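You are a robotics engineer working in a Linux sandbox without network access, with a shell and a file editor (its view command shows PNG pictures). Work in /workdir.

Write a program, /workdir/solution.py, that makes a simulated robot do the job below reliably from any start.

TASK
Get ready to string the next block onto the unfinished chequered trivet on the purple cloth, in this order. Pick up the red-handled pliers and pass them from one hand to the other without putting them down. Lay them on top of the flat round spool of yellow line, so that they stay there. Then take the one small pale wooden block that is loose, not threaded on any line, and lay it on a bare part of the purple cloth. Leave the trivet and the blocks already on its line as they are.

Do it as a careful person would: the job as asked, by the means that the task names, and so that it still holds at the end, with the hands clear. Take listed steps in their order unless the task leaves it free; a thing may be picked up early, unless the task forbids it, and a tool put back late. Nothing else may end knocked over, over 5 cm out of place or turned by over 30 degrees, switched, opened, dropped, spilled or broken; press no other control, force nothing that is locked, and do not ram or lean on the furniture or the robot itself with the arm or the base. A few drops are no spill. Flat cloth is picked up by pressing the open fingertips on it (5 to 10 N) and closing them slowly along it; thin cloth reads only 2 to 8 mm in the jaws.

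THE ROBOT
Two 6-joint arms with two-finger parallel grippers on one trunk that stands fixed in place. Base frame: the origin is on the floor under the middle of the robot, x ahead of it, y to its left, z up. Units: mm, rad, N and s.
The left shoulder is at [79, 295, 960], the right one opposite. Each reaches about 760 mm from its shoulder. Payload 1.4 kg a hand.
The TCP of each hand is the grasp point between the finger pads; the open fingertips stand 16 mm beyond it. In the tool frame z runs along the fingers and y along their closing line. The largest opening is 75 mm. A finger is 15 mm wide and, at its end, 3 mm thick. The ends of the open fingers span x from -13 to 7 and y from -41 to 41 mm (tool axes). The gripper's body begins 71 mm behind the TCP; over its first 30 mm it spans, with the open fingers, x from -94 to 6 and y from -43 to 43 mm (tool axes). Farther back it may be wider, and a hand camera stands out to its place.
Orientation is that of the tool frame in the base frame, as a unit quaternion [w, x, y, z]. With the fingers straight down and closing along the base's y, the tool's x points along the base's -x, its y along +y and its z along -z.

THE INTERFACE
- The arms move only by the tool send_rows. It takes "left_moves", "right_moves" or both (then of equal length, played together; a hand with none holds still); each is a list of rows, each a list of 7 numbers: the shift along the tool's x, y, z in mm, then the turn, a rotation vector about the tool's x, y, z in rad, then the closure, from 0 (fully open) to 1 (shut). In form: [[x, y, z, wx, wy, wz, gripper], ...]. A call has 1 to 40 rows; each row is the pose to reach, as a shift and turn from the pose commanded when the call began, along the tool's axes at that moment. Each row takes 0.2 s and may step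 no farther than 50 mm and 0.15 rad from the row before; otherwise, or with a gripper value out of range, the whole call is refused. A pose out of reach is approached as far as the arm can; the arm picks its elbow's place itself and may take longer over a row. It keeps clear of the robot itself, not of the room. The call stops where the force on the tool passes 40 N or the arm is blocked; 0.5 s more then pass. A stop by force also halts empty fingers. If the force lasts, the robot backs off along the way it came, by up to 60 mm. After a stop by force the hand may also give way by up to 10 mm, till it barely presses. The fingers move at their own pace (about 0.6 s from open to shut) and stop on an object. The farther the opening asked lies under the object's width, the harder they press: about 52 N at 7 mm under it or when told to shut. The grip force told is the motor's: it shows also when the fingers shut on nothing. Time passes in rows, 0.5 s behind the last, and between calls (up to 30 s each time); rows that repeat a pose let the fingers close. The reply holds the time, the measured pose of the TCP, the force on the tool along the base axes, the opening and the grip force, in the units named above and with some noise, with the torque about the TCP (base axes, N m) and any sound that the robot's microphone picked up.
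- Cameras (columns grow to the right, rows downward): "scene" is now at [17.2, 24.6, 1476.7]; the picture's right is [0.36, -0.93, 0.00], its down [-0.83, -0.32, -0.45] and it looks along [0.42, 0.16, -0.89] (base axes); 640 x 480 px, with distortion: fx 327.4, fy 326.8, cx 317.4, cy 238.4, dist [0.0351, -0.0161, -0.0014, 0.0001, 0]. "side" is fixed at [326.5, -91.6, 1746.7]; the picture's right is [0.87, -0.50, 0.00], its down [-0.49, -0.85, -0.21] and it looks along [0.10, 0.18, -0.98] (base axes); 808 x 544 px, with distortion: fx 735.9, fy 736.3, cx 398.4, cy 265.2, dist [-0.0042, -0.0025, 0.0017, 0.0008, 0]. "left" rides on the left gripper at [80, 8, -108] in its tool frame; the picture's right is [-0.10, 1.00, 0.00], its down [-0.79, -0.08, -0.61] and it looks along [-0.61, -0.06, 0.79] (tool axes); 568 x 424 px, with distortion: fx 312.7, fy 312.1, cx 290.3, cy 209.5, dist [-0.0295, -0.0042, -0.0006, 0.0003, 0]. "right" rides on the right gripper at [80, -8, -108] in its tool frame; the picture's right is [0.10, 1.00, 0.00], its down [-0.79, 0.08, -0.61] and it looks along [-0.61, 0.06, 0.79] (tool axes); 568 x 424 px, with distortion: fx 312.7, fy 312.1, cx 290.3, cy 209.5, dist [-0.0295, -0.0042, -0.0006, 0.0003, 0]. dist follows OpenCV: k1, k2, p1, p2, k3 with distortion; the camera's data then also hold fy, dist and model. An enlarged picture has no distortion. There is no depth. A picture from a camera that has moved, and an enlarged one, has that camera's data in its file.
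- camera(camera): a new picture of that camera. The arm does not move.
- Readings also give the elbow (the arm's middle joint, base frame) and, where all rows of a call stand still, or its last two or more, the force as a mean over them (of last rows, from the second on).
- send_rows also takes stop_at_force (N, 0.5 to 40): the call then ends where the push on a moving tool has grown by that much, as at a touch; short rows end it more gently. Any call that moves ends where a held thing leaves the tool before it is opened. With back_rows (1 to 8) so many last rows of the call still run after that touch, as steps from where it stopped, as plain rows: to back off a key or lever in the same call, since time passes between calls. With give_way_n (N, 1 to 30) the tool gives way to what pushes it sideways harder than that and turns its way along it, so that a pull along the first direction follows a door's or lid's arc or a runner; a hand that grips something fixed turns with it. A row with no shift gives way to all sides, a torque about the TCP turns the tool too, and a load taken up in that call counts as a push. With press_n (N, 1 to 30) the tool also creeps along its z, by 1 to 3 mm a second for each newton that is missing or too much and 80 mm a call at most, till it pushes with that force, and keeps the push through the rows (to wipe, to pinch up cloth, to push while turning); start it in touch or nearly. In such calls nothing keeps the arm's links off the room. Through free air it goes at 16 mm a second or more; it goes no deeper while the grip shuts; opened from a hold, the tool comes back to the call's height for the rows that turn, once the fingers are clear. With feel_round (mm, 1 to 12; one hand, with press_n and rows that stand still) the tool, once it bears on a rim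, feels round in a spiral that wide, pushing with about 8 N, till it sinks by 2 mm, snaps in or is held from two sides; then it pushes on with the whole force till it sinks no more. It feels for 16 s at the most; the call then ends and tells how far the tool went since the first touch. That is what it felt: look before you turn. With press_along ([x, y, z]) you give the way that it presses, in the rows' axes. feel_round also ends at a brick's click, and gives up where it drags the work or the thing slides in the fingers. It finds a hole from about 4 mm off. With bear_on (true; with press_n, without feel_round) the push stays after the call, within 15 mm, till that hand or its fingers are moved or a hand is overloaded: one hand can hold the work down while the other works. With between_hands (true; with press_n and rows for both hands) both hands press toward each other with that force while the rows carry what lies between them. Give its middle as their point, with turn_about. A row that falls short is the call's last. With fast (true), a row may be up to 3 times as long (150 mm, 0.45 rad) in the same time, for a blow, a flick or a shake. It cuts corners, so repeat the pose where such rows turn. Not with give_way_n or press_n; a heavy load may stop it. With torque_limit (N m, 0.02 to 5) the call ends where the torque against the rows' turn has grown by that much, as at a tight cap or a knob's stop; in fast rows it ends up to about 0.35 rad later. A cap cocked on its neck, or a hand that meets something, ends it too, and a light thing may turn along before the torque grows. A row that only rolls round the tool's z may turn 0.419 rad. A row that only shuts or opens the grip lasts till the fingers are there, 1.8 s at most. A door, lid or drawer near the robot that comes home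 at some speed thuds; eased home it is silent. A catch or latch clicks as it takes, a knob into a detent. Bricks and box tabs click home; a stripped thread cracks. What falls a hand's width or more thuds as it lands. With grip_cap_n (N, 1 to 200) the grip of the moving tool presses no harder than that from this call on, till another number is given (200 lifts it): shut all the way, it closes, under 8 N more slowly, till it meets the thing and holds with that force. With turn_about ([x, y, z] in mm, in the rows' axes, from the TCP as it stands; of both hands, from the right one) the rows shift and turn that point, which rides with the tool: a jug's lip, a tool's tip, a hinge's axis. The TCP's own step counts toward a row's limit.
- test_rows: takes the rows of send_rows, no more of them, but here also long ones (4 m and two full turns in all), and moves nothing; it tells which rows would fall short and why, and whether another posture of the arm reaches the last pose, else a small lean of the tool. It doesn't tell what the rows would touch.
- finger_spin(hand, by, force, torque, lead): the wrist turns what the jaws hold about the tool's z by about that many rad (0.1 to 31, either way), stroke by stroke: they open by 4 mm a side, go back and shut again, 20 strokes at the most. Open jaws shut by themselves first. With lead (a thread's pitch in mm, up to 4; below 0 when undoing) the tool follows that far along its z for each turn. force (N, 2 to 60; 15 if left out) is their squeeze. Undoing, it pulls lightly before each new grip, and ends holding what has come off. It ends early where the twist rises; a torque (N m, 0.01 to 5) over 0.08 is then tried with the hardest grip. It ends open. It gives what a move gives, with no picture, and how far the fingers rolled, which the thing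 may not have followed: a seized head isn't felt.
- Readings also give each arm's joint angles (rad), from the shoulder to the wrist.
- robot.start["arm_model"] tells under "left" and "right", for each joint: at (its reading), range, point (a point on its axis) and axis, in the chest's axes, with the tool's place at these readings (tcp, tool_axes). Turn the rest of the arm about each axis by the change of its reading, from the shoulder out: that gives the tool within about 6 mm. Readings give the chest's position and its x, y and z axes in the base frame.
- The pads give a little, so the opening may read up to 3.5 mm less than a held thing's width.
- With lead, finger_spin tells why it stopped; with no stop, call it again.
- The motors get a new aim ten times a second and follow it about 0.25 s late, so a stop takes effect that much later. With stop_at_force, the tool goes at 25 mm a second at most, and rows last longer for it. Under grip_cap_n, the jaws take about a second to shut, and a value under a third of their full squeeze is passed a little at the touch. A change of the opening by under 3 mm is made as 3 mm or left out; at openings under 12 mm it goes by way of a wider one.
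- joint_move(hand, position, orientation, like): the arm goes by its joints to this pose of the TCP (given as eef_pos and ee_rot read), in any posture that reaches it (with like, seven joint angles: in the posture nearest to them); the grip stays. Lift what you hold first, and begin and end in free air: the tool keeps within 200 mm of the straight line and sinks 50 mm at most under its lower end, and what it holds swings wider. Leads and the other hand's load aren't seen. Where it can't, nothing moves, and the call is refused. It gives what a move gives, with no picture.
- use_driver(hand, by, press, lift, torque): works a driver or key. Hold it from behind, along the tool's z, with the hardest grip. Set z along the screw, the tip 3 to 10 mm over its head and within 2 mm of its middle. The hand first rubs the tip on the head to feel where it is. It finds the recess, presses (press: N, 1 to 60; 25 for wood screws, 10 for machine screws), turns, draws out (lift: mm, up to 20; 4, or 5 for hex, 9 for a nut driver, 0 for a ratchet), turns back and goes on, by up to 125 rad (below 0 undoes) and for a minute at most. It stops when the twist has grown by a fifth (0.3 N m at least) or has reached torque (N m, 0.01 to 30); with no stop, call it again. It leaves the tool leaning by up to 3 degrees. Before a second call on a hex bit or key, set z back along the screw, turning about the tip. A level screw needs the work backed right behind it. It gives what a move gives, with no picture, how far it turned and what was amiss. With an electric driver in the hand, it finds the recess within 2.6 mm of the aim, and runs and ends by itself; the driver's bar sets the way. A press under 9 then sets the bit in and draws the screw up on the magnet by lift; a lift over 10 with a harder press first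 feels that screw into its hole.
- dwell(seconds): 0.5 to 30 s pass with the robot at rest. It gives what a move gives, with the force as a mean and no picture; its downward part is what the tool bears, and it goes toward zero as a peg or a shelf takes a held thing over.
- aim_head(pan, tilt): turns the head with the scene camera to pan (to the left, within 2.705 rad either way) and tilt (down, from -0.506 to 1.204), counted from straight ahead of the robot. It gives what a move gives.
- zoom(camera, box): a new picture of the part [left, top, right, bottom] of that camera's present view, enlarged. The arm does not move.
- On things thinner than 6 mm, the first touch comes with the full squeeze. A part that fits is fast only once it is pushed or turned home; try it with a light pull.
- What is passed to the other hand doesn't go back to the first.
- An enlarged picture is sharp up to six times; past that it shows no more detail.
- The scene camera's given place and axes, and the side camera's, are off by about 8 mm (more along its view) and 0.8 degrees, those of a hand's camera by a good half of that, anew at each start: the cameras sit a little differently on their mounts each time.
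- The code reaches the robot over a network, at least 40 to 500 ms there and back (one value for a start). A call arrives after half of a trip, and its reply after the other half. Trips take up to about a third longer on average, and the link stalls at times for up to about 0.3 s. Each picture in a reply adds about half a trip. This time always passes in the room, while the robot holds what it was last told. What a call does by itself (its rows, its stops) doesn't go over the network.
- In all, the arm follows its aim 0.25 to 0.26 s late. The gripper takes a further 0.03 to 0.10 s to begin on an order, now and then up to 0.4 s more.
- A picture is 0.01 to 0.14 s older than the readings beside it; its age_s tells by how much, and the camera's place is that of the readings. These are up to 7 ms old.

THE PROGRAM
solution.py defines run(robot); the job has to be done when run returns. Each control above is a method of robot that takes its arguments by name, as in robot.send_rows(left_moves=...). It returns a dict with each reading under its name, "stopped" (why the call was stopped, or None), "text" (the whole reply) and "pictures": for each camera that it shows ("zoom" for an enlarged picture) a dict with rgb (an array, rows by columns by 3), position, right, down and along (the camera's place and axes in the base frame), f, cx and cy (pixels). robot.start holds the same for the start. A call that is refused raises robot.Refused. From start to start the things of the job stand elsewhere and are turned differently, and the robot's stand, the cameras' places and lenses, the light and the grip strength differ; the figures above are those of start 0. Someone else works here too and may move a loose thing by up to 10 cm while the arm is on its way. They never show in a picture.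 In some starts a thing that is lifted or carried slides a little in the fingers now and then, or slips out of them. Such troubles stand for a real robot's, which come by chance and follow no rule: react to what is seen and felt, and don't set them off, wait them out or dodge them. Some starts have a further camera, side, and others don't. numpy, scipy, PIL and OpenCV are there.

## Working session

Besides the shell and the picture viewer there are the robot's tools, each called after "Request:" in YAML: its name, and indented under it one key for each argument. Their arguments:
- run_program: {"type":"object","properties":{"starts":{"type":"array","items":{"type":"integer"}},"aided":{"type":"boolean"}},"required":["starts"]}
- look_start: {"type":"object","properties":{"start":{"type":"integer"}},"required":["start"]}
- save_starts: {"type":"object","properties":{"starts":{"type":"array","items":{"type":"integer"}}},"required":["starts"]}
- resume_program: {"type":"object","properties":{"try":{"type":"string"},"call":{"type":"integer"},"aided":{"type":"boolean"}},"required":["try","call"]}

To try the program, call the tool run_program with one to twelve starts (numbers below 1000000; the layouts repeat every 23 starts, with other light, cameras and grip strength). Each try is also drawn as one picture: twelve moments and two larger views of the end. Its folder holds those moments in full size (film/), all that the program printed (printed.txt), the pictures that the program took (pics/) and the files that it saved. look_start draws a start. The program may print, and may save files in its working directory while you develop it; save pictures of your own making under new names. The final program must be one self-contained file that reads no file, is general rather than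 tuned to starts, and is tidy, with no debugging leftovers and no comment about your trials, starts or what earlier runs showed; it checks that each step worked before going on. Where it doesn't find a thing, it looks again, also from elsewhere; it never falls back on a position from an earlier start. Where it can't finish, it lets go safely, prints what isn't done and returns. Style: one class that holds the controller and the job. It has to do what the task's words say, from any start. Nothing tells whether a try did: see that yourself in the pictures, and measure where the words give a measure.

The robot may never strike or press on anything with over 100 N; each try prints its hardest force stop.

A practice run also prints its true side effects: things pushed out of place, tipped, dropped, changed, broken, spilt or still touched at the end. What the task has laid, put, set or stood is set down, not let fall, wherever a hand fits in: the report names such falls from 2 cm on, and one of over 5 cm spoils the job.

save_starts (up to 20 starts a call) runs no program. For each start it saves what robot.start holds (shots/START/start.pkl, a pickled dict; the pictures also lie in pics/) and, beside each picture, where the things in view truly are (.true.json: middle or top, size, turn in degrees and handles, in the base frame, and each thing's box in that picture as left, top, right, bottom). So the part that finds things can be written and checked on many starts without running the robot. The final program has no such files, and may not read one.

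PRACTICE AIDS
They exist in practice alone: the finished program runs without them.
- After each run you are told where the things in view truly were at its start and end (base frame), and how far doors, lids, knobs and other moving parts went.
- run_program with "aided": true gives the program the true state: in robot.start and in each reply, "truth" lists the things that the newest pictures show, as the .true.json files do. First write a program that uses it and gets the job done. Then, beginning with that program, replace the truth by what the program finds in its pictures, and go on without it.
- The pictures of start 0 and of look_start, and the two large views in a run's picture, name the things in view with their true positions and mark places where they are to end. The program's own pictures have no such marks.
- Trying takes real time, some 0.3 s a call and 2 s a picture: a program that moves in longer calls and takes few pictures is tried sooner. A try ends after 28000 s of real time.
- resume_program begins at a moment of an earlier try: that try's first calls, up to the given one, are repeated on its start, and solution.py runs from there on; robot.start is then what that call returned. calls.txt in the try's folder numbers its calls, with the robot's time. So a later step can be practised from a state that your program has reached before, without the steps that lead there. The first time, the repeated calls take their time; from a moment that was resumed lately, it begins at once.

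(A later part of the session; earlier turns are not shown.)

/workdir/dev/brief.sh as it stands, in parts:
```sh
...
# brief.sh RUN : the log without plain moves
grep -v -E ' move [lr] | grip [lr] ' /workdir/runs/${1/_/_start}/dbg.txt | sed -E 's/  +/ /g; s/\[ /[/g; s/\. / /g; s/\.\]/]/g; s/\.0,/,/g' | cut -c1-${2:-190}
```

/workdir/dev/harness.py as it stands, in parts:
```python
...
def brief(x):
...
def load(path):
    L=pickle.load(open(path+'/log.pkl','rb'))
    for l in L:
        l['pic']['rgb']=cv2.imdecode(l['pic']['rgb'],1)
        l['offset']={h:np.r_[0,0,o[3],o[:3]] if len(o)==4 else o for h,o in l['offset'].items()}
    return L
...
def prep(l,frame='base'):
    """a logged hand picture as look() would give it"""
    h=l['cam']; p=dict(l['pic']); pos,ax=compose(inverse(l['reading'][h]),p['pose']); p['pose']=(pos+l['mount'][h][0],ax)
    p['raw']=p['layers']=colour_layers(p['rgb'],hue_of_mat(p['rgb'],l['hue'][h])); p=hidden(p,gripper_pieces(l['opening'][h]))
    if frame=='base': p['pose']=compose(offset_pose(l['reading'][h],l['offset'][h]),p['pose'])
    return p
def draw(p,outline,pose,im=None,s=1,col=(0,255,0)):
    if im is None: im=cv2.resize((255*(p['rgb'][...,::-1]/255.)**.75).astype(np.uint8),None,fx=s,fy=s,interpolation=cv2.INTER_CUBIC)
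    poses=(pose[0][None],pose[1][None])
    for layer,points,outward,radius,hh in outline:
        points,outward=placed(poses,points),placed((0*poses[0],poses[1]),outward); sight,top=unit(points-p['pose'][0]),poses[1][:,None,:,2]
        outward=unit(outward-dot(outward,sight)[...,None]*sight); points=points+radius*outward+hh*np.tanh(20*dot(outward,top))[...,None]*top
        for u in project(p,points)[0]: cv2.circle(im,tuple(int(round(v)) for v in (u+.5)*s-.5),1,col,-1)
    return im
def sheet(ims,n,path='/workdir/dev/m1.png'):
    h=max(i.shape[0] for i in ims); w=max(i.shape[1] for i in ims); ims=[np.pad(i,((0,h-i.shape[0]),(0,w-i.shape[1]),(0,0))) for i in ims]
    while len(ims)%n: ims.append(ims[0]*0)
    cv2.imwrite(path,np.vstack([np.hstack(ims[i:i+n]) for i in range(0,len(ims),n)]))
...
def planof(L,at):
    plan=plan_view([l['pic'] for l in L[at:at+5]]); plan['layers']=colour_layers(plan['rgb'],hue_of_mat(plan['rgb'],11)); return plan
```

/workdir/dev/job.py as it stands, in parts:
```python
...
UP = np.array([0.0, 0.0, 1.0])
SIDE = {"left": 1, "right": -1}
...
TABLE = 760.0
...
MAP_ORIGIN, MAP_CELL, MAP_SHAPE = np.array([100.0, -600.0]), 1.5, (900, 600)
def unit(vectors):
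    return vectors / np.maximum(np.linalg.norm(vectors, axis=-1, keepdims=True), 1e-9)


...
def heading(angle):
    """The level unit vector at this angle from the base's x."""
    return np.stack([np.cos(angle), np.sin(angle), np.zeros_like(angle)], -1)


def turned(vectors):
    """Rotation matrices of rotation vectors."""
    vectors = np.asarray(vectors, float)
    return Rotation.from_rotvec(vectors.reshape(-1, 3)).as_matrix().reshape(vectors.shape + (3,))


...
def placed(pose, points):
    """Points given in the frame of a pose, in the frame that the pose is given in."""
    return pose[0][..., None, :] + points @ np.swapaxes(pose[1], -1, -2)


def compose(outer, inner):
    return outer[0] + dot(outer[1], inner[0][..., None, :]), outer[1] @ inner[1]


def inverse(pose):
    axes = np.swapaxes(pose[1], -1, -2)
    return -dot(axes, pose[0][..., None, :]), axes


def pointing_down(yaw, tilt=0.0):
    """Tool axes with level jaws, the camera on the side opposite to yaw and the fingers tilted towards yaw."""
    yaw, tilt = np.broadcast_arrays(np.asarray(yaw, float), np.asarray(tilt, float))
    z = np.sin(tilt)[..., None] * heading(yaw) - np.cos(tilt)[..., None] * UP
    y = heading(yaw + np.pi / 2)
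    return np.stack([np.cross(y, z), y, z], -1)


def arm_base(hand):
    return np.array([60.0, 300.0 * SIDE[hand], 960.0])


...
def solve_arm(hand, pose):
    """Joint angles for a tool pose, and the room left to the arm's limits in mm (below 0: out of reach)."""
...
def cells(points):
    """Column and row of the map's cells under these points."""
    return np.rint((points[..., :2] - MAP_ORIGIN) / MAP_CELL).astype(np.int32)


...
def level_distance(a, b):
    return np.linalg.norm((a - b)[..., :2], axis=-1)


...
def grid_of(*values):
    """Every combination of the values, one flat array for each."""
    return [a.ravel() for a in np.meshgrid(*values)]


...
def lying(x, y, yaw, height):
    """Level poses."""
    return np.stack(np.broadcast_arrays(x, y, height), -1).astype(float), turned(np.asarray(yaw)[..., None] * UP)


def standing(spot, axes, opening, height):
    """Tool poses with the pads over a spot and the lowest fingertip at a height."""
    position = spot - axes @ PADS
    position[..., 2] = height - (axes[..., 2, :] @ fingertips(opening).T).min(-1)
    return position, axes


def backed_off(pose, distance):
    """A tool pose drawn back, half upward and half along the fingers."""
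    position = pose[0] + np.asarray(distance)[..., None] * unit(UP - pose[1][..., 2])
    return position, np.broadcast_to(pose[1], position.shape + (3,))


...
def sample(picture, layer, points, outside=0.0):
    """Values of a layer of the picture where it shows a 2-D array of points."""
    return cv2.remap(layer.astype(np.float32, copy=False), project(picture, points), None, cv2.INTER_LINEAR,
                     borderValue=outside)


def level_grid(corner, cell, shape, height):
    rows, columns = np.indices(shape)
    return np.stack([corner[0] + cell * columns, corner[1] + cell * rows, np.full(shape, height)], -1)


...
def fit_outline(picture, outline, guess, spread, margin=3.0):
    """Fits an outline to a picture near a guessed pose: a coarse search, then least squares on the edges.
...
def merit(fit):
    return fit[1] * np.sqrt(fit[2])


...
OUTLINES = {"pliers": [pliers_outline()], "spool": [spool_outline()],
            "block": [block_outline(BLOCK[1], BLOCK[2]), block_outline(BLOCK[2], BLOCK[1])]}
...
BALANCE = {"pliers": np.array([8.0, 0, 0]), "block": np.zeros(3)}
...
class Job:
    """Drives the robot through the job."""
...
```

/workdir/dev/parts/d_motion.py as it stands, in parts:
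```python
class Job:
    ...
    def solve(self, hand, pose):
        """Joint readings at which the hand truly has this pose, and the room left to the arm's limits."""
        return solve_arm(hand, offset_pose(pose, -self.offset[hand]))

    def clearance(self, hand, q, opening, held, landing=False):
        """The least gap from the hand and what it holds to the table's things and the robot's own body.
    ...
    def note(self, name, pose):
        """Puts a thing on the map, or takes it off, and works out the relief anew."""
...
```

View /workdir/dev/m1.png

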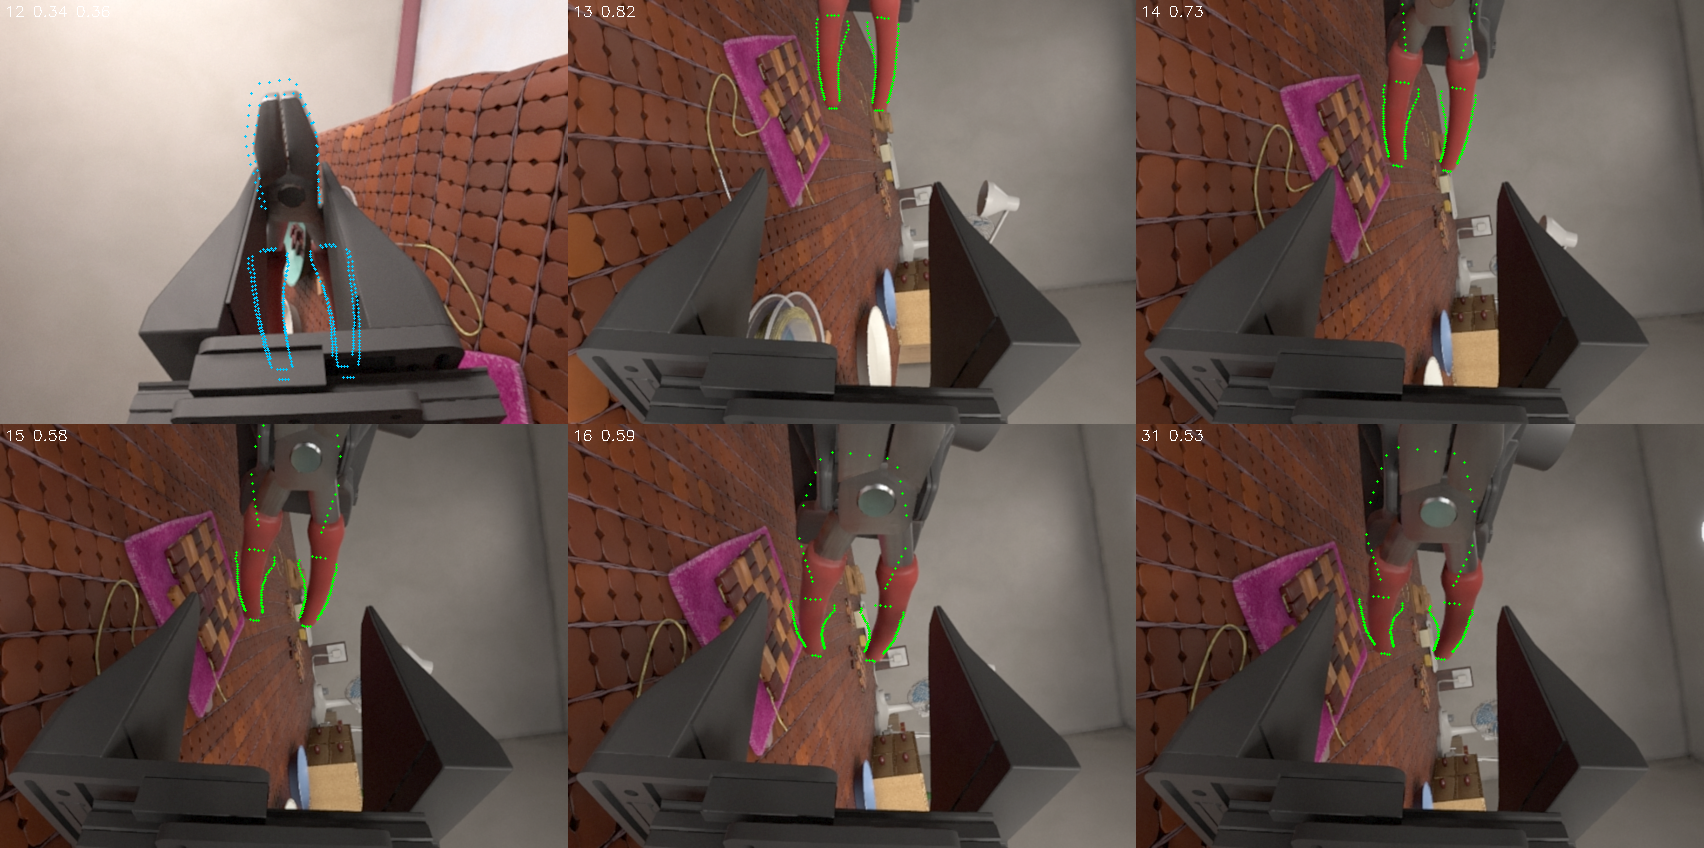

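```bash
cd /workdir; cat > dev/lay.py <<'E'
import sys,json,glob; sys.path.insert(0,'/workdir/dev')
from harness import *
def truth(k):
    T={}
    for f in glob.glob('/workdir/shots/%d/pics/*.true.json'%k):
        d=json.load(open(f)); d=d if isinstance(d,list) else d.get('things',d)
        for t in d: T[t['name']]=t
    return T
if __name__=='__main__':
  for k in range(23):
    T=truth(k); s=''
    for n in ('pliers','line spool','pale wooden block','purple cloth'):
        t=T.get(n) or next((v for kk,v in T.items() if n.split()[-1] in kk),None)
        if not t: s+=' %s ?'%n; continue
        c=np.array(t['centre'],float); s+=' | %s (%3d,%4d) L%3d R%3d'%(n.split()[-1][:5],c[0],c[1],level_distance(c,arm_base('left')),level_distance(c,arm_base('right')))
    print('%2d'%k,s)
E
python dev/lay.py
```

```text
 0  | plier (269, 356) L216 R688 | spool (496, -91) L585 R483 | block (641,  28) L641 R667 | cloth (491, 216) L439 R672
 1  | plier (231, 412) L204 R732 | spool (483, -91) L576 R471 | block (610,  89) L589 R673 | cloth (491, 216) L439 R672
 2  | plier (277, 325) L218 R661 | spool (589, -66) L643 R578 | block (643, 120) L610 R718 | cloth (562, 216) L508 R719
 3  | plier (271, 418) L241 R748 | spool (583, -72) L641 R570 | block (700,  93) L672 R751 | cloth (562, 216) L508 R719
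 4  | plier (292, 302) L232 R645 | spool (507, -61) L574 R506 | block (683, 146) L641 R766 | cloth (491, 216) L439 R672
 5  | plier (228, 334) L171 R655 | spool (602,  40) L601 R639 | block (709, 131) L670 R779 | cloth (491, 216) L439 R672
 6  | plier (369, 412) L328 R776 | spool (537, -39) L585 R543 | block (643,  47) L635 R678 | cloth (491, 216) L439 R672
 7  | plier (228, 317) L168 R639 | spool (557,-103) L639 R534 | block (709, -11) L719 R710 | cloth (562, 216) L508 R719
 8  | plier (322, 297) L262 R651 | spool (618, -54) L660 R609 | block (711, -13) L722 R711 | cloth (562, 216) L508 R719
 9  | plier (261, 399) L224 R727 | spool (462, -32) L521 R483 | block (648, 144) L608 R736 | cloth (456, 251) L399 R678
10  | plier (271, 441) L253 R770 | spool (451, -52) L526 R463 | block (600,  71) L586 R655 | cloth (456, 251) L399 R678
11  | plier (249, 446) L238 R769 | spool (498, -86) L583 R487 | block (561,  46) L561 R608 | cloth (491, 216) L439 R672
12  | plier (271, 432) L248 R761 | spool (566, -11) L593 R582 | block (676,  28) L673 R697 | cloth (491, 216) L439 R672
13  | plier (262, 303) L202 R635 | spool (506, -79) L585 R497 | block (662,   0) L672 R672 | cloth (491, 216) L439 R672
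14  | plier (168, 451) L185 R758 | spool (407, -93) L524 R404 | block (551, 161) L510 R673 | cloth (421, 216) L370 R629
15  | plier (593, 298) L533 R801 | spool (498,-179) L649 R454 | block (618,-202) L750 R566 | cloth (550,  55) L547 R605
16  | plier (310, 410) L273 R752 | spool (502, -62) L571 R502 | block (617,  16) L625 R640 | cloth (491, 216) L439 R672
17  | plier (358, 454) L335 R810 | spool (540,-102) L626 R519 | block (703,  55) L688 R734 | cloth (562, 216) L508 R719
18  | plier (227, 465) L234 R783 | spool (536, -27) L577 R548 | block (715, 108) L682 R771 | cloth (527, 251) L469 R722
19  | plier (285, 385) L240 R721 | spool (509, -78) L586 R500 | block (602,  44) L599 R641 | cloth (491, 216) L439 R672
20  | plier (333, 372) L282 R725 | spool (552, -94) L630 R533 | block (714, 142) L672 R789 | cloth (562, 216) L508 R719
21  | plier (324, 428) L293 R774 | spool (487,  13) L514 R529 | block (674,  79) L652 R721 | cloth (491, 286) L431 R727
22  | plier (206, 435) L198 R749 | spool (583, -22) L614 R592 | block (535,  62) L531 R597 | cloth (527, 251) L469 R722
```

```bash
cd /workdir; cat > dev/reach.py <<'E'
import sys; sys.path.insert(0,'/workdir/dev')
from harness import *
hand='right'
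for spot in (0,-40):
 for side in (0,np.pi):
  for tilt in (-15,0,10,20,30):
    row=[]
    for lean in (0,6,12,18):
        grip=inverse(standing(np.array([spot,0.,0]),pointing_down(side,np.radians(tilt)),0,-8))
        yaw,r,ln=grid_of(np.radians(np.arange(0,360,4)),np.arange(450,750,3.),np.radians([-lean,lean]))
        axes=turned(yaw[:,None]*UP)@turned(ln[:,None]*[1,0,0])@grip[1].T
        bal=placed(grip,BALANCE['pliers'][None])[0]
        pos=arm_base(hand)*[1,1,0]+r[:,None]*heading(np.array(.5))+(790+25*np.abs(np.sin(ln)))[:,None]*UP-axes@bal
        ok=np.ones(len(r),bool)
        for d in (0,50): ok&=solve_arm(hand,backed_off((pos,axes),d))[1]>8
        i=np.argmax(r*ok); q=solve_arm(hand,(pos[i],axes[i]))[0]
        row.append('%3d (roll %4.0f)'%(r[i],np.degrees(q[5])))
    print('spot',spot,'side %d'%side,'tilt %3d'%tilt,*row)
E
python dev/reach.py
```

```text
spot 0 side 0 tilt -15 558 (roll -113) 582 (roll -113) 603 (roll -109) 627 (roll -109)
spot 0 side 0 tilt   0 525 (roll -112) 549 (roll -108) 576 (roll -105) 603 (roll -101)
spot 0 side 0 tilt  10 522 (roll   28) 540 (roll  -46) 570 (roll  -74) 597 (roll  -70)
spot 0 side 0 tilt  20 570 (roll   16) 579 (roll   25) 594 (roll  -36) 615 (roll  -48)
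spot 0 side 0 tilt  30 618 (roll    4) 621 (roll   21) 630 (roll   30) 642 (roll   32)
spot 0 side 3 tilt -15 567 (roll  112) 591 (roll  113) 615 (roll -112) 639 (roll -112)
spot 0 side 3 tilt   0 531 (roll  112) 558 (roll  112) 585 (roll  113) 609 (roll  109)
spot 0 side 3 tilt  10 510 (roll  103) 537 (roll  112) 567 (roll  104) 597 (roll   99)
spot 0 side 3 tilt  20 555 (roll   12) 564 (roll   40) 582 (roll   64) 606 (roll   72)
spot 0 side 3 tilt  30 600 (roll   12) 606 (roll   24) 615 (roll   45) 630 (roll   58)
spot -40 side 0 tilt -15 540 (roll -112) 564 (roll -113) 588 (roll -113) 612 (roll -113)
spot -40 side 0 tilt   0 516 (roll   29) 540 (roll  -71) 567 (roll  -71) 597 (roll  -84)
spot -40 side 0 tilt  10 561 (roll   18) 570 (roll   29) 588 (roll  -40) 612 (roll  -53)
spot -40 side 0 tilt  20 612 (roll    5) 615 (roll   26) 627 (roll   31) 642 (roll  -38)
spot -40 side 0 tilt  30 657 (roll    9) 660 (roll   18) 666 (roll   28) 678 (roll   33)
spot -40 side 3 tilt -15 588 (roll  113) 612 (roll -113) 636 (roll -113) 660 (roll -113)
spot -40 side 3 tilt   0 552 (roll  112) 576 (roll  113) 603 (roll -112) 630 (roll -113)
spot -40 side 3 tilt  10 525 (roll  111) 552 (roll  112) 579 (roll  108) 606 (roll  109)
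spot -40 side 3 tilt  20 516 (roll   33) 540 (roll   81) 567 (roll   94) 597 (roll   90)
spot -40 side 3 tilt  30 561 (roll   15) 570 (roll   41) 588 (roll   54) 609 (roll   66)
```

```bash
cd /workdir; cat > dev/crop.py <<'E'
"""crop.py RUN idx... : enlarged middle of logged pictures with last pliers fit"""
import sys; sys.path.insert(0,'/workdir/dev')
from harness import *
ims=[]
for a in sys.argv[1:]:
    if '_' in a: L=load('/workdir/runs/'+a.replace('_','_start')); continue
    l=L[int(a)]; p=dict(l['pic']); im=None
    for pose,o,r,g in l['fits']:
        if len(o)>5 and o[0][0]=='handle': im=draw(dict(p,pose=pose),o,r[0],None,s=2)
    if im is None: im=cv2.resize(p['rgb'][...,::-1],None,fx=2,fy=2)
    im=im[0:680,370:790].copy(); cv2.putText(im,a,(4,16),0,.5,(255,255,255),1); ims.append(im)
sheet(ims,4)
E
python dev/crop.py 011_8 15 16 39 40 41 42 45 46
```

```text
(no output)
```

View /workdir/dev/m1.png

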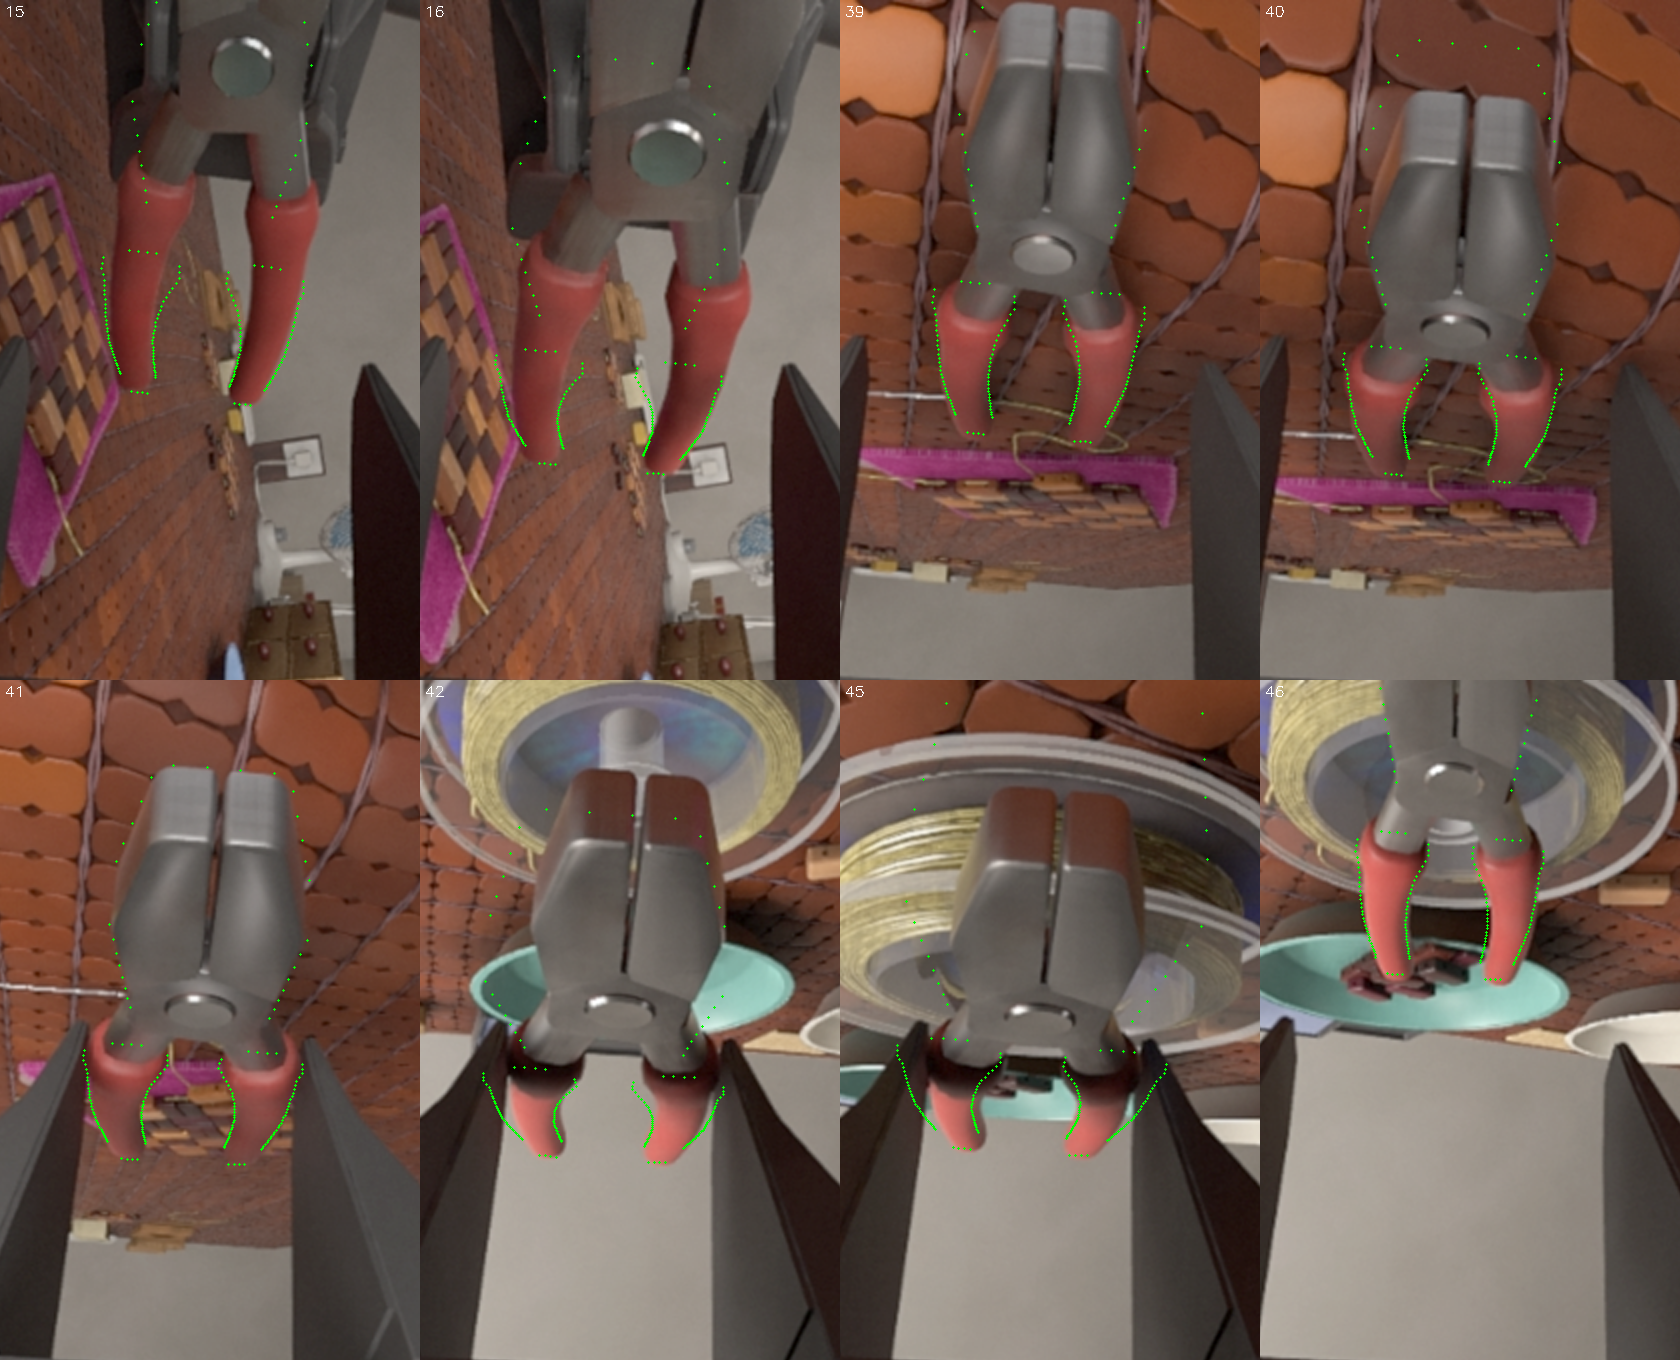

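```bash
cd /workdir; sed -n '/ 38.5/,/ 56.8/p' runs/011_start8/dbg.txt | cut -c1-150; grep -E 'move l|grip l' runs/011_start8/dbg.txt | sed -n '7,22p' | awk '{print $1,$2,$NF}' | tr '\n' ';'; echo; python - <<'E'
import sys; sys.path.insert(0,'/workdir/dev')
from harness import *
L=load('/workdir/runs/011_start8')
for i in (10,11,12,13,16,17,22,27,31):
    t=L[i]['truth'].get('pliers'); 
    if not t: print(i,'-'); continue
    rd=L[i]['reading']['left']
    print(i,L[i]['time'],{k:v for k,v in t.items() if k not in('name','box')}, 'in tool',placed(inverse(rd),np.array([t['centre']]+t['handles'],float)).round().tolist())
E
python dev/show.py 011_8 10 11 17 27
```

```text
  38.5    move l [323. 247. 778.] err [-0.1  0.4  8. ] [-0.1 -0.   0.1] trim [1. 0. 0.] op 54.8 nolearn
  38.5    sight #10 l pliers [326.8 297.7 768. ]@-94 0.96/0.46 off [0. 0. 6.] [-3.  -0.8  3.8] true [322.0, 297.0, 768.0]@-93
  41.0    grip l (0, 200) 25.8 58.0
  44.5    move l [326. 248. 838.] err [ 1.3 -0.8  0.1] [-0.4 -0.1  0.2] trim [0. 1. 0.] op 25.8 
  44.5    held #11 l [-51.7  -0.    6.1] x [1.   0.01 0.09] z [ 0.09  0.   -1.  ] 0.94/0.19 0.95/0.19
  44.5   < pick_up  True
  44.5   > hand_over left right
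  46.1    grip r (75.0) 75.1 0.0
  46.1    = meeting left ([401.9  83.3 891.5] z(-72,85) x[-0.92 -0.32  0.22], [ 6.4 -0.   6.8] z(180,39) x[ 0.78 -0.   -0.63])
  56.8    move l [403.  84. 891.] err [ 1.3  0.8 -0.4] [0.3 1.4 0.3] trim [-0.  0.  0.] op 25.5 
41.0 grip 58.0;44.5 move 25.8;56.8 move 25.5;96.6 move 24.9;123.8 move 24.6;149.6 move 24.4;171.6 grip 0.0;175.7 move 75.1;187.2 move 75.1;
10 38.5 {'centre': [322.0, 297.0, 768.0], 'size': [173.0, 40.0, 16.0], 'yaw': -93.0, 'tilt': 1, 'foot_top_z': [758.0, 777.0], 'handles': [[332.0, 336.0, 767.0]]} in tool [[-50.0, 7.0, 3.0], [-90.0, 2.0, 2.0]]
11 44.5 {'centre': [323.0, 297.0, 826.0], 'size': [173.0, 40.0, 16.0], 'yaw': -93.0, 'tilt': 1, 'foot_top_z': [816.0, 836.0], 'handles': [[333.0, 337.0, 825.0]]} in tool [[-48.0, 9.0, 4.0], [-89.0, 4.0, 3.0]]
12 56.8 {'centre': [440.0, 102.0, 871.0], 'size': [173.0, 40.0, 16.0], 'yaw': -162.0, 'tilt': 80, 'foot_top_z': [826.0, 917.0], 'handles': [[479.0, 113.0, 867.0]]} in tool [[-43.0, 7.0, -6.0], [-83.0, 1.0, -7.0]]
13 70.4 {'centre': [440.0, 101.0, 871.0], 'size': [173.0, 40.0, 16.0], 'yaw': -162.0, 'tilt': 81, 'foot_top_z': [826.0, 917.0], 'handles': [[479.0, 113.0, 867.0]]} in tool [[-43.0, 6.0, -5.0], [-83.0, 1.0, -7.0]]
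16 80.5 {'centre': [440.0, 101.0, 871.0], 'size': [173.0, 40.0, 16.0], 'yaw': -162.0, 'tilt': 81, 'foot_top_z': [826.0, 917.0], 'handles': [[479.0, 112.0, 867.0]]} in tool [[-43.0, 6.0, -6.0], [-83.0, 1.0, -6.0]]
17 96.6 {'centre': [438.0, 102.0, 871.0], 'size': [173.0, 40.0, 16.0], 'yaw': -160.0, 'tilt': 80, 'foot_top_z': [826.0, 915.0], 'handles': [[477.0, 115.0, 867.0]]} in tool [[-43.0, 7.0, -7.0], [-84.0, 2.0, -10.0]]
22 123.8 {'centre': [441.0, 104.0, 871.0], 'size': [173.0, 40.0, 16.0], 'yaw': -159.0, 'tilt': 80, 'foot_top_z': [827.0, 915.0], 'handles': [[480.0, 117.0, 867.0]]} in tool [[-43.0, 7.0, -7.0], [-84.0, 2.0, -10.0]]
27 149.6 {'centre': [439.0, 104.0, 874.0], 'size': [173.0, 40.0, 16.0], 'yaw': -157.0, 'tilt': 80, 'foot_top_z': [832.0, 916.0], 'handles': [[478.0, 118.0, 871.0]]} in tool [[-44.0, 6.0, -9.0], [-85.0, 0.0, -13.0]]
31 163.9 {'centre': [440.0, 103.0, 874.0], 'size': [173.0, 40.0, 16.0], 'yaw': -157.0, 'tilt': 80, 'foot_top_z': [832.0, 916.0], 'handles': [[478.0, 118.0, 871.0]]} in tool [[-44.0, 6.0, -8.0], [-85.0, 1.0, -14.0]]
```

View /workdir/dev/m1.png

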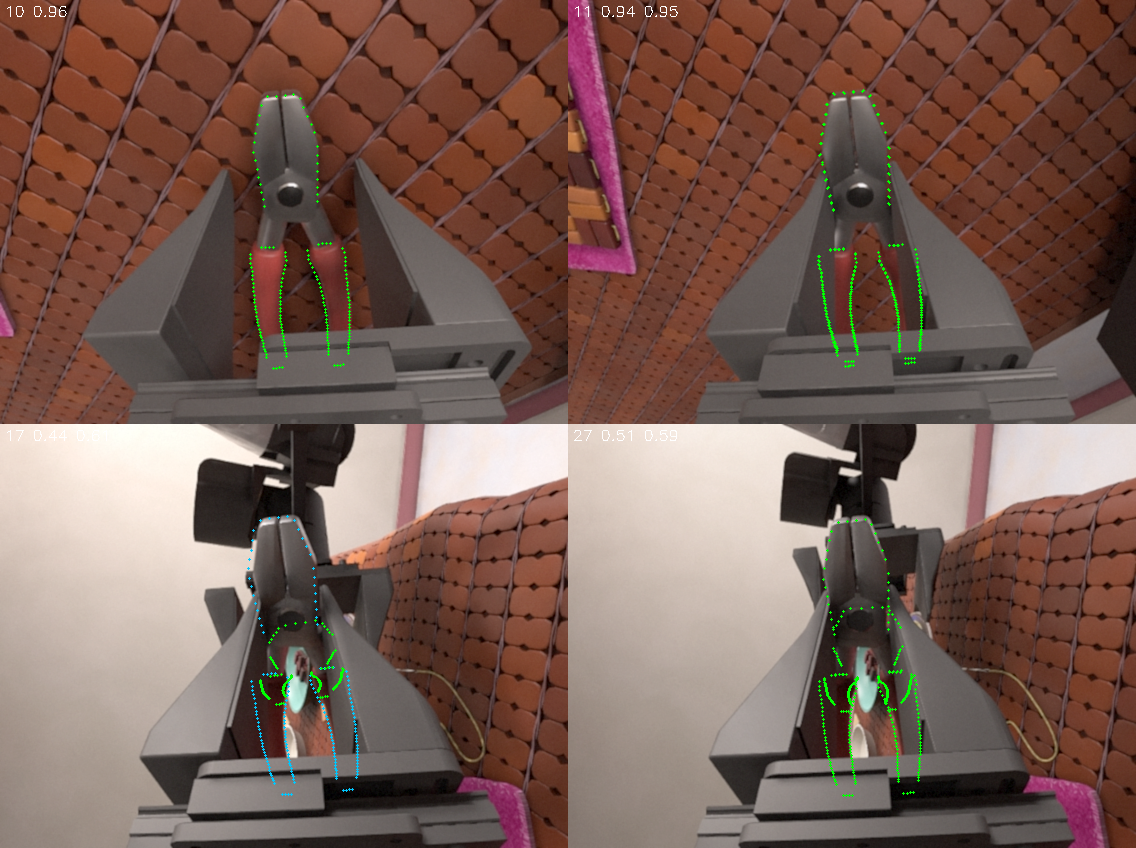

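```bash
cd /workdir; cat > dev/t1.py <<'E'
import sys; sys.path.insert(0,'/workdir/dev')
from harness import *
L=load('/workdir/runs/011_start8'); ims=[]
O=OUTLINES['pliers'][0]
for i in (13,14,15,16):
    l=L[i]; p=prep(l,'tool'); pose,o,r,g=l['fits'][-1]
    t=l['truth']['pliers']; rd=l['reading']['right']
    pts=placed(inverse(rd),np.array([t['centre']]+t['handles'],float))
    print(i,'truth in read tool',pts.round().tolist(),'x',unit(pts[0]-pts[1]).round(2))
    print('  guess',g[0].round(),g[1][:,0].round(2),'fit',r[0][0].round(),r[0][1][:,0].round(2),'%.2f %.2f'%r[1:])
    best=None
    for pitch in (-.4,-.2,0,.2,.4):
      for du in (-25,0,25):
        gg=compose(g,(np.array([du,0,0.]),turned([0,pitch,0])))
        f=fit_outline(p,O,gg,[12,10,12,.1,.1,.1],4)
        if best is None or merit(f)>merit(best): best=f
    print('  wide',best[0][0].round(),best[0][1][:,0].round(2),'%.2f %.2f'%best[1:])
    im=draw(p,O,best[0],s=2); ims.append(im[0:680,370:790])
sheet(ims,4)
E
python dev/t1.py
```

```text
13 truth in read tool [[46.0, -11.0, 105.0], [12.0, -6.0, 128.0]] x [ 0.83 -0.13 -0.54]
  guess [ 35.  -1. 103.] [ 0.77  0.   -0.63] fit [ 47.  -2. 108.] [ 0.73 -0.05 -0.68] 0.82 0.82
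  wide [ 59.  -2. 114.] [ 0.85 -0.05 -0.52] 1.00 0.74
14 truth in read tool [[19.0, -10.0, 62.0], [-17.0, -6.0, 81.0]] x [ 0.88 -0.09 -0.46]
  guess [19. -0. 65.] [ 0.78 -0.01 -0.63] fit [21.  3. 64.] [ 0.78 -0.03 -0.62] 0.73 0.91
  wide [33.  3. 68.] [ 0.88 -0.01 -0.48] 0.97 0.84
15 truth in read tool [[7.0, -13.0, 35.0], [-29.0, -10.0, 54.0]] x [ 0.88 -0.06 -0.47]
  guess [ 9. -0. 37.] [ 0.78  0.   -0.63] fit [ 9.  1. 37.] [ 0.78 -0.02 -0.63] 0.58 0.95
  wide [22.  2. 42.] [ 0.88  0.01 -0.48] 0.88 0.89
16 truth in read tool [[-3.0, -14.0, 5.0], [-38.0, -12.0, 24.0]] x [ 0.88 -0.05 -0.47]
  guess [-1. -1.  8.] [ 0.78  0.   -0.63] fit [-1. -1. 11.] [ 0.79 -0.02 -0.61] 0.59 1.00
  wide [14.  2. 12.] [ 0.88  0.02 -0.47] 0.80 0.91
```

View /workdir/dev/m1.png

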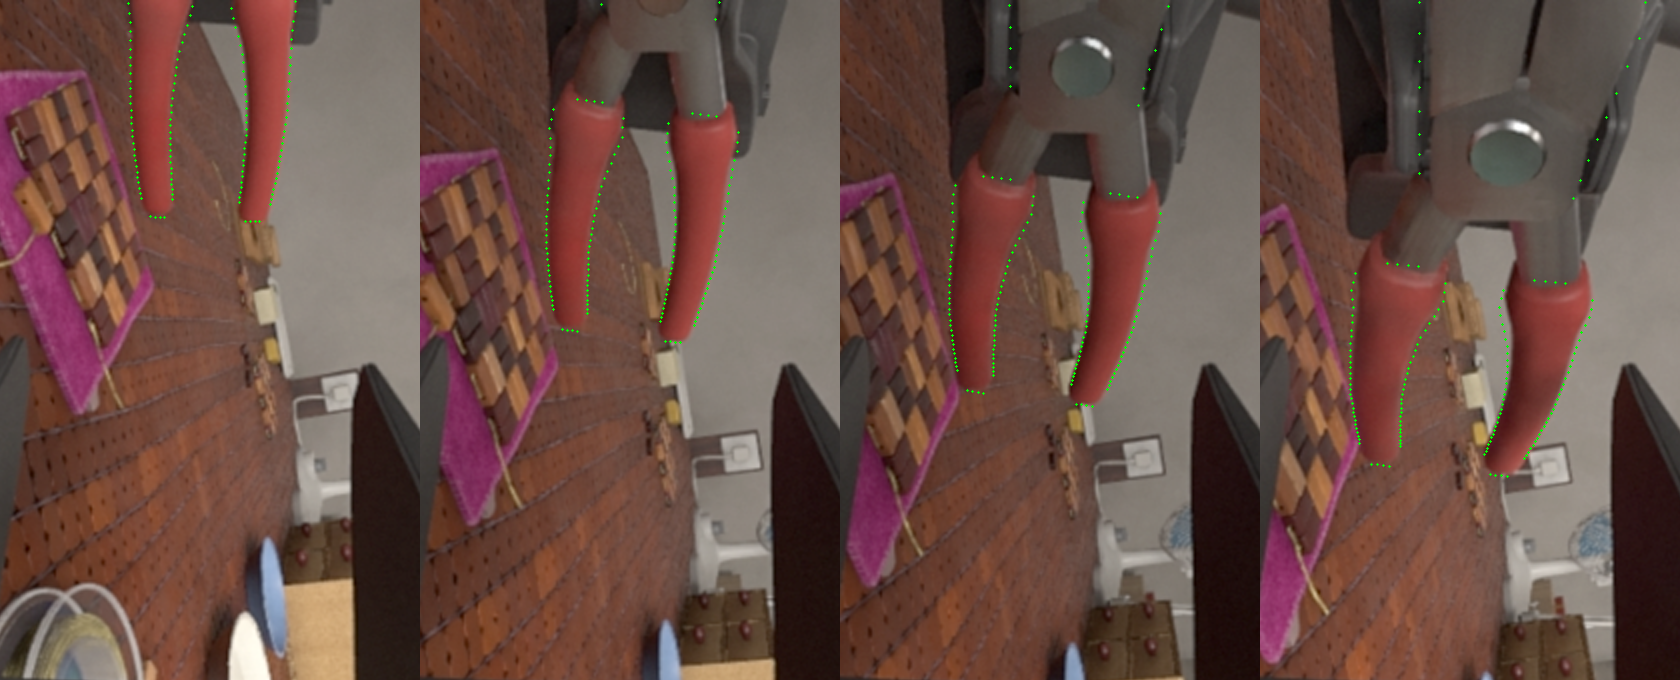

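```bash
cd /workdir; cat >> dev/harness.py <<'E'
def offline(run,survey=-1):
    """a Job with the map and the readings of a logged survey"""
    import types
    run='/workdir/runs/'+run.replace('_','_start'); L=load(run); m=pickle.load(open(run+'/maps.pkl','rb'))[survey]; l=L[m['at']]
    st={}
    for h in SIDE:
        p,R=l['reading'][h]; x,y,z,w=Rotation.from_matrix(R).as_quat()
        st.update({h+'_eef_pos':p,h+'_ee_rot':[w,x,y,z],h+'_joint angles':np.insert(l['joints'][h],2,0),h+'_opening':l['opening'][h]})
    j=Job(types.SimpleNamespace(start=st))
    for k in('table','bare','trivet','clutter'): setattr(j,k,np.unpackbits(m[k]).reshape(MAP_SHAPE)>0)
    j.places=dict(m['places']); j.offset={h:l['offset'][h].copy() for h in SIDE}; j.mat_yaw=l['mat_yaw']; j.L=L; j.at=m['at']
    j.laid['pliers']=bool(j.places['pliers']) and j.places['pliers'][0][2]>780
    j.note('block',j.places['block']); return j
E
cat > dev/t2.py <<'E'
import sys; sys.path.insert(0,'/workdir/dev')
from harness import *
j=offline('011_8'); b=j.places['block']; print(j.offset, brief(b))
for hand in SIDE:
    away=b[0]-arm_base(hand); yaw=np.arctan2(away[1],away[0])
    for roll in (-90,90):
      for tilt in (44,48,52,56,60):
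        axes=pointing_down(yaw,np.radians(tilt))@turned(np.radians(roll)*UP)
        pose=standing(b[0][None]-7*axes[None,:,2],axes[None],0,TABLE+8)
        s=''
        for d in (0,30,70):
            q,room=j.solve(hand,backed_off(pose,d)); s+=' room %4.0f gap %3.0f'%(room[0],j.clearance(hand,q,0,None,True)[0])
        print(hand,roll,tilt,s,q[0].round(2))
E
python dev/t2.py; python dev/show.py 011_8 s2
```

```text
{'left': array([ 0.  ,  0.  ,  4.63, -0.05, -0.02,  0.07]), 'right': array([  6.49, -13.92, -16.29,   0.04,   0.05,  -0.02])} [707.1 -14.9 764. ]@-101
left -90 44  room  -17 gap   1 room   -7 gap  29 room    5 gap  88 [0.37 1.31 0.52 0.58 1.5  1.43]
left -90 48  room   -5 gap  21 room    7 gap  48 room   21 gap  85 [0.37 1.19 0.82 0.34 1.49 1.44]
left -90 52  room    7 gap   5 room   20 gap  45 room   37 gap  81 [0.37 1.13 1.   0.15 1.47 1.44]
left -90 56  room   16 gap  15 room   32 gap  42 room   51 gap  77 [ 0.36  1.09  1.13 -0.02  1.46  1.45]
left -90 60  room   25 gap  10 room   42 gap  36 room   61 gap  70 [ 0.36  1.08  1.24 -0.18  1.45  1.45]
left 90 44  room  -11 gap   2 room    0 gap  29 room   12 gap  67 [ 0.52  1.24  0.68  0.49  1.6  -1.6 ]
left 90 48  room    2 gap  -6 room   15 gap  25 room   29 gap  61 [ 0.52  1.15  0.91  0.28  1.6  -1.6 ]
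left 90 52  room   13 gap  -9 room   27 gap  18 room   44 gap  54 [ 0.52  1.1   1.07  0.1   1.59 -1.6 ]
left 90 56  room   23 gap -16 room   39 gap  11 room   46 gap  46 [ 0.52  1.07  1.2  -0.06  1.59 -1.6 ]
left 90 60  room   32 gap -22 room   45 gap   4 room   46 gap  38 [ 0.52  1.06  1.3  -0.22  1.59 -1.6 ]
right -90 44  room   10 gap -15 room   20 gap  13 room   32 gap  50 [ 0.53  1.09  0.94  0.31  1.68 -1.54]
right -90 48  room   22 gap -17 room   34 gap  10 room   48 gap  47 [ 0.53  1.04  1.11  0.13  1.69 -1.55]
right -90 52  room   33 gap -20 room   46 gap   7 room   50 gap  43 [ 0.53  1.    1.23 -0.03  1.69 -1.56]
right -90 56  room   42 gap -23 room   49 gap   4 room   49 gap  39 [ 0.53  0.99  1.34 -0.19  1.69 -1.57]
right -90 60  room   48 gap -25 room   48 gap   1 room   49 gap  35 [ 0.53  0.98  1.42 -0.34  1.69 -1.57]
right 90 44  room   12 gap -14 room   22 gap  13 room   33 gap  50 [0.37 1.07 0.96 0.31 1.57 1.49]
right 90 48  room   24 gap -16 room   36 gap  10 room   49 gap  47 [0.37 1.02 1.12 0.13 1.56 1.49]
right 90 52  room   35 gap -18 room   48 gap   7 room   57 gap  43 [ 0.37  0.99  1.25 -0.03  1.56  1.49]
right 90 56  room   44 gap -19 room   57 gap   4 room   57 gap  39 [ 0.37  0.97  1.35 -0.19  1.55  1.49]
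right 90 60  room   51 gap -22 room   57 gap   1 room   57 gap  35 [ 0.37  0.97  1.43 -0.34  1.54  1.49]
```

View /workdir/dev/m1.png

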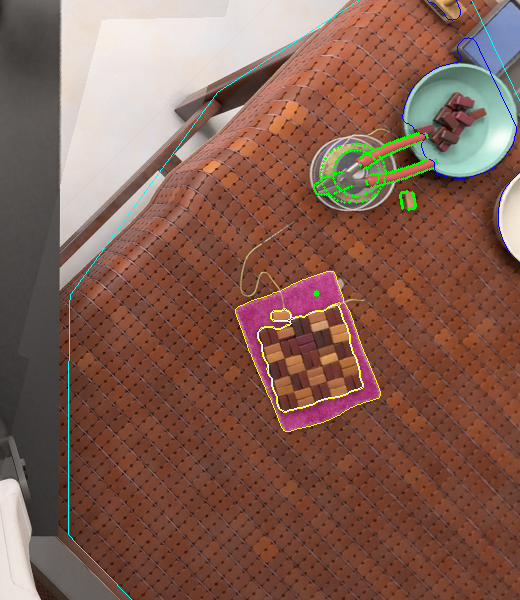

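```bash
cd /workdir; cat > dev/t3.py <<'E'
import sys; sys.path.insert(0,'/workdir/dev')
from harness import *
from lay import truth
for n,t in truth(8).items():
    if t['centre'][0]<1000: print(n,t['centre'],t['size'],t.get('yaw'),t.get('foot_top_z'))
ims=[]
for run,k in (('011_8',8),('011_1',1)):
    j=offline(run,0); p=planof(j.L,j.at); im=(255*(p['rgb'][...,::-1]/255.)**.75).astype(np.uint8).copy()
    cv2.drawContours(im,cv2.findContours(j.clutter.astype(np.uint8),1,1)[0],-1,(255,0,0),1)
    for n,t in truth(k).items():
        c=np.array(t['centre'],float); s=t['size']
        if 'dish' in n or 'bowl' in n or 'spool' in n: cv2.circle(im,tuple(map(int,cells(c))),int(s[0]/2/MAP_CELL),(0,255,255),1)
        elif c[2]>755 and max(s)<300:
            pts=placed(lying(c[0],c[1],np.radians(t['yaw']),0),np.array([[1,1,0],[-1,1,0],[-1,-1,0],[1,-1,0]])*np.array(s)/2); cv2.polylines(im,[cells(pts)],True,(0,255,255),1)
    ims.append(im[190:790])
sheet(ims,2)
E
python dev/t3.py
```

```text
pliers [322.0, 297.0, 768.0] [173.0, 40.0, 16.0] -93.0 [758.0, 777.0]
line spool [618.0, -54.0, 771.0] [111.0, 111.0, 22.0] 124.0 [760.0, 782.0]
pale wooden block [711.0, -13.0, 764.0] [25.0, 13.0, 8.0] -103.0 [760.0, 768.0]Traceback (most recent call last):
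  File "/workdir/dev/t3.py", line 5, in <module>
    if t['centre'][0]<1000: print(n,t['centre'],t['size'],t.get('yaw'),t.get('foot_top_z'))
                                                ~^^^^^^^^
KeyError: 'size'
```

View /workdir/dev/m1.png

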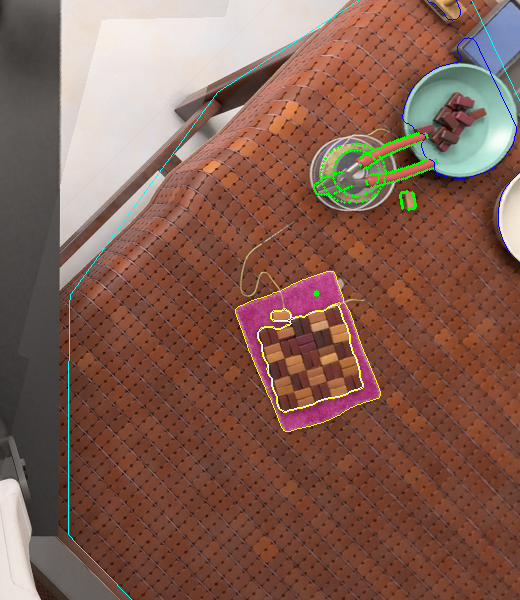

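```bash
cd /workdir; python - <<'E'
import sys; sys.path.insert(0,'/workdir/dev')
from lay import *
for n,t in truth(8).items(): print(n,{k:v for k,v in t.items() if k not in('name','box')} if 'size' not in t else (t['centre'],t['size'],t['yaw']))
E
```

```text
pliers ([322.0, 297.0, 768.0], [173.0, 40.0, 16.0], -93.0)
line spool ([618.0, -54.0, 771.0], [111.0, 111.0, 22.0], 124.0)
pale wooden block ([711.0, -13.0, 764.0], [25.0, 13.0, 8.0], -103.0)
microfibre cloth {'centre': [562.0, 216.0, 761.0], 'corners': [[598.0, 93.0, 762.0], [672.0, 282.0, 762.0], [527.0, 336.0, 762.0], [452.0, 153.0, 762.0]], 'top_z': 762.0, 'own_corners': [[527.0, 336.0, 762.0], [452.0, 153.0, 762.0], [598.0, 93.0, 762.0], [672.0, 282.0, 762.0]], 'lies_open': 1.0}
block pair {'centre': [547.0, 176.0, 766.0], 'moves': 'turns', 'axis': [0.96, -0.29, 0.0], 'pivot': [551.0, 189.0, 766.0], 'now': -0.1, 'shut_open': [0.0, 16.0]}
inner strung block ([523.0, 186.0, 766.0], [25.0, 13.0, 8.0], -17.0)
outer strung block ([516.0, 160.0, 766.0], [25.0, 13.0, 8.0], -3.0)
working line {'centre': [495.0, 116.0, 762.0], 'corners': [[494.0, 51.0, 761.0], [532.0, 194.0, 766.0], [532.0, 194.0, 766.0], [470.0, 73.0, 761.0]], 'top_z': 766.0}
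```

```bash
cd /workdir; cat > dev/t3.py <<'E'
import sys; sys.path.insert(0,'/workdir/dev')
from harness import *
def shot(k):
    s=pickle.load(open('/workdir/shots/%d/start.pkl'%k,'rb')); P={}
    for c,p in s['pictures'].items():
        p=dict(p); p['pose']=(np.array(p['position'],float),np.stack([p['right'],p['down'],p['along']],1)); P[c]=p
    return P
if __name__=='__main__':
  ims=[]
  for k in (0,8,31,3,26):
    P=shot(k)
    if 'side' not in P: continue
    print(k)
    for h in (760,785,800):
        g=level_grid((520,-330),1.,(560,520),h); a=[sample(P[c],P[c]['rgb'],g) for c in('scene','side')]
        im=np.dstack([a[0][...,1],a[0][...,1],a[1][...,1]]); im=(255*(im/255)**.8).astype(np.uint8).copy(); cv2.putText(im,str(h),(4,16),0,.5,(255,255,255),1); ims.append(im)
    if len(ims)==6: break
  sheet(ims,3)
E
python dev/t3.py
```

```text
0
8
```

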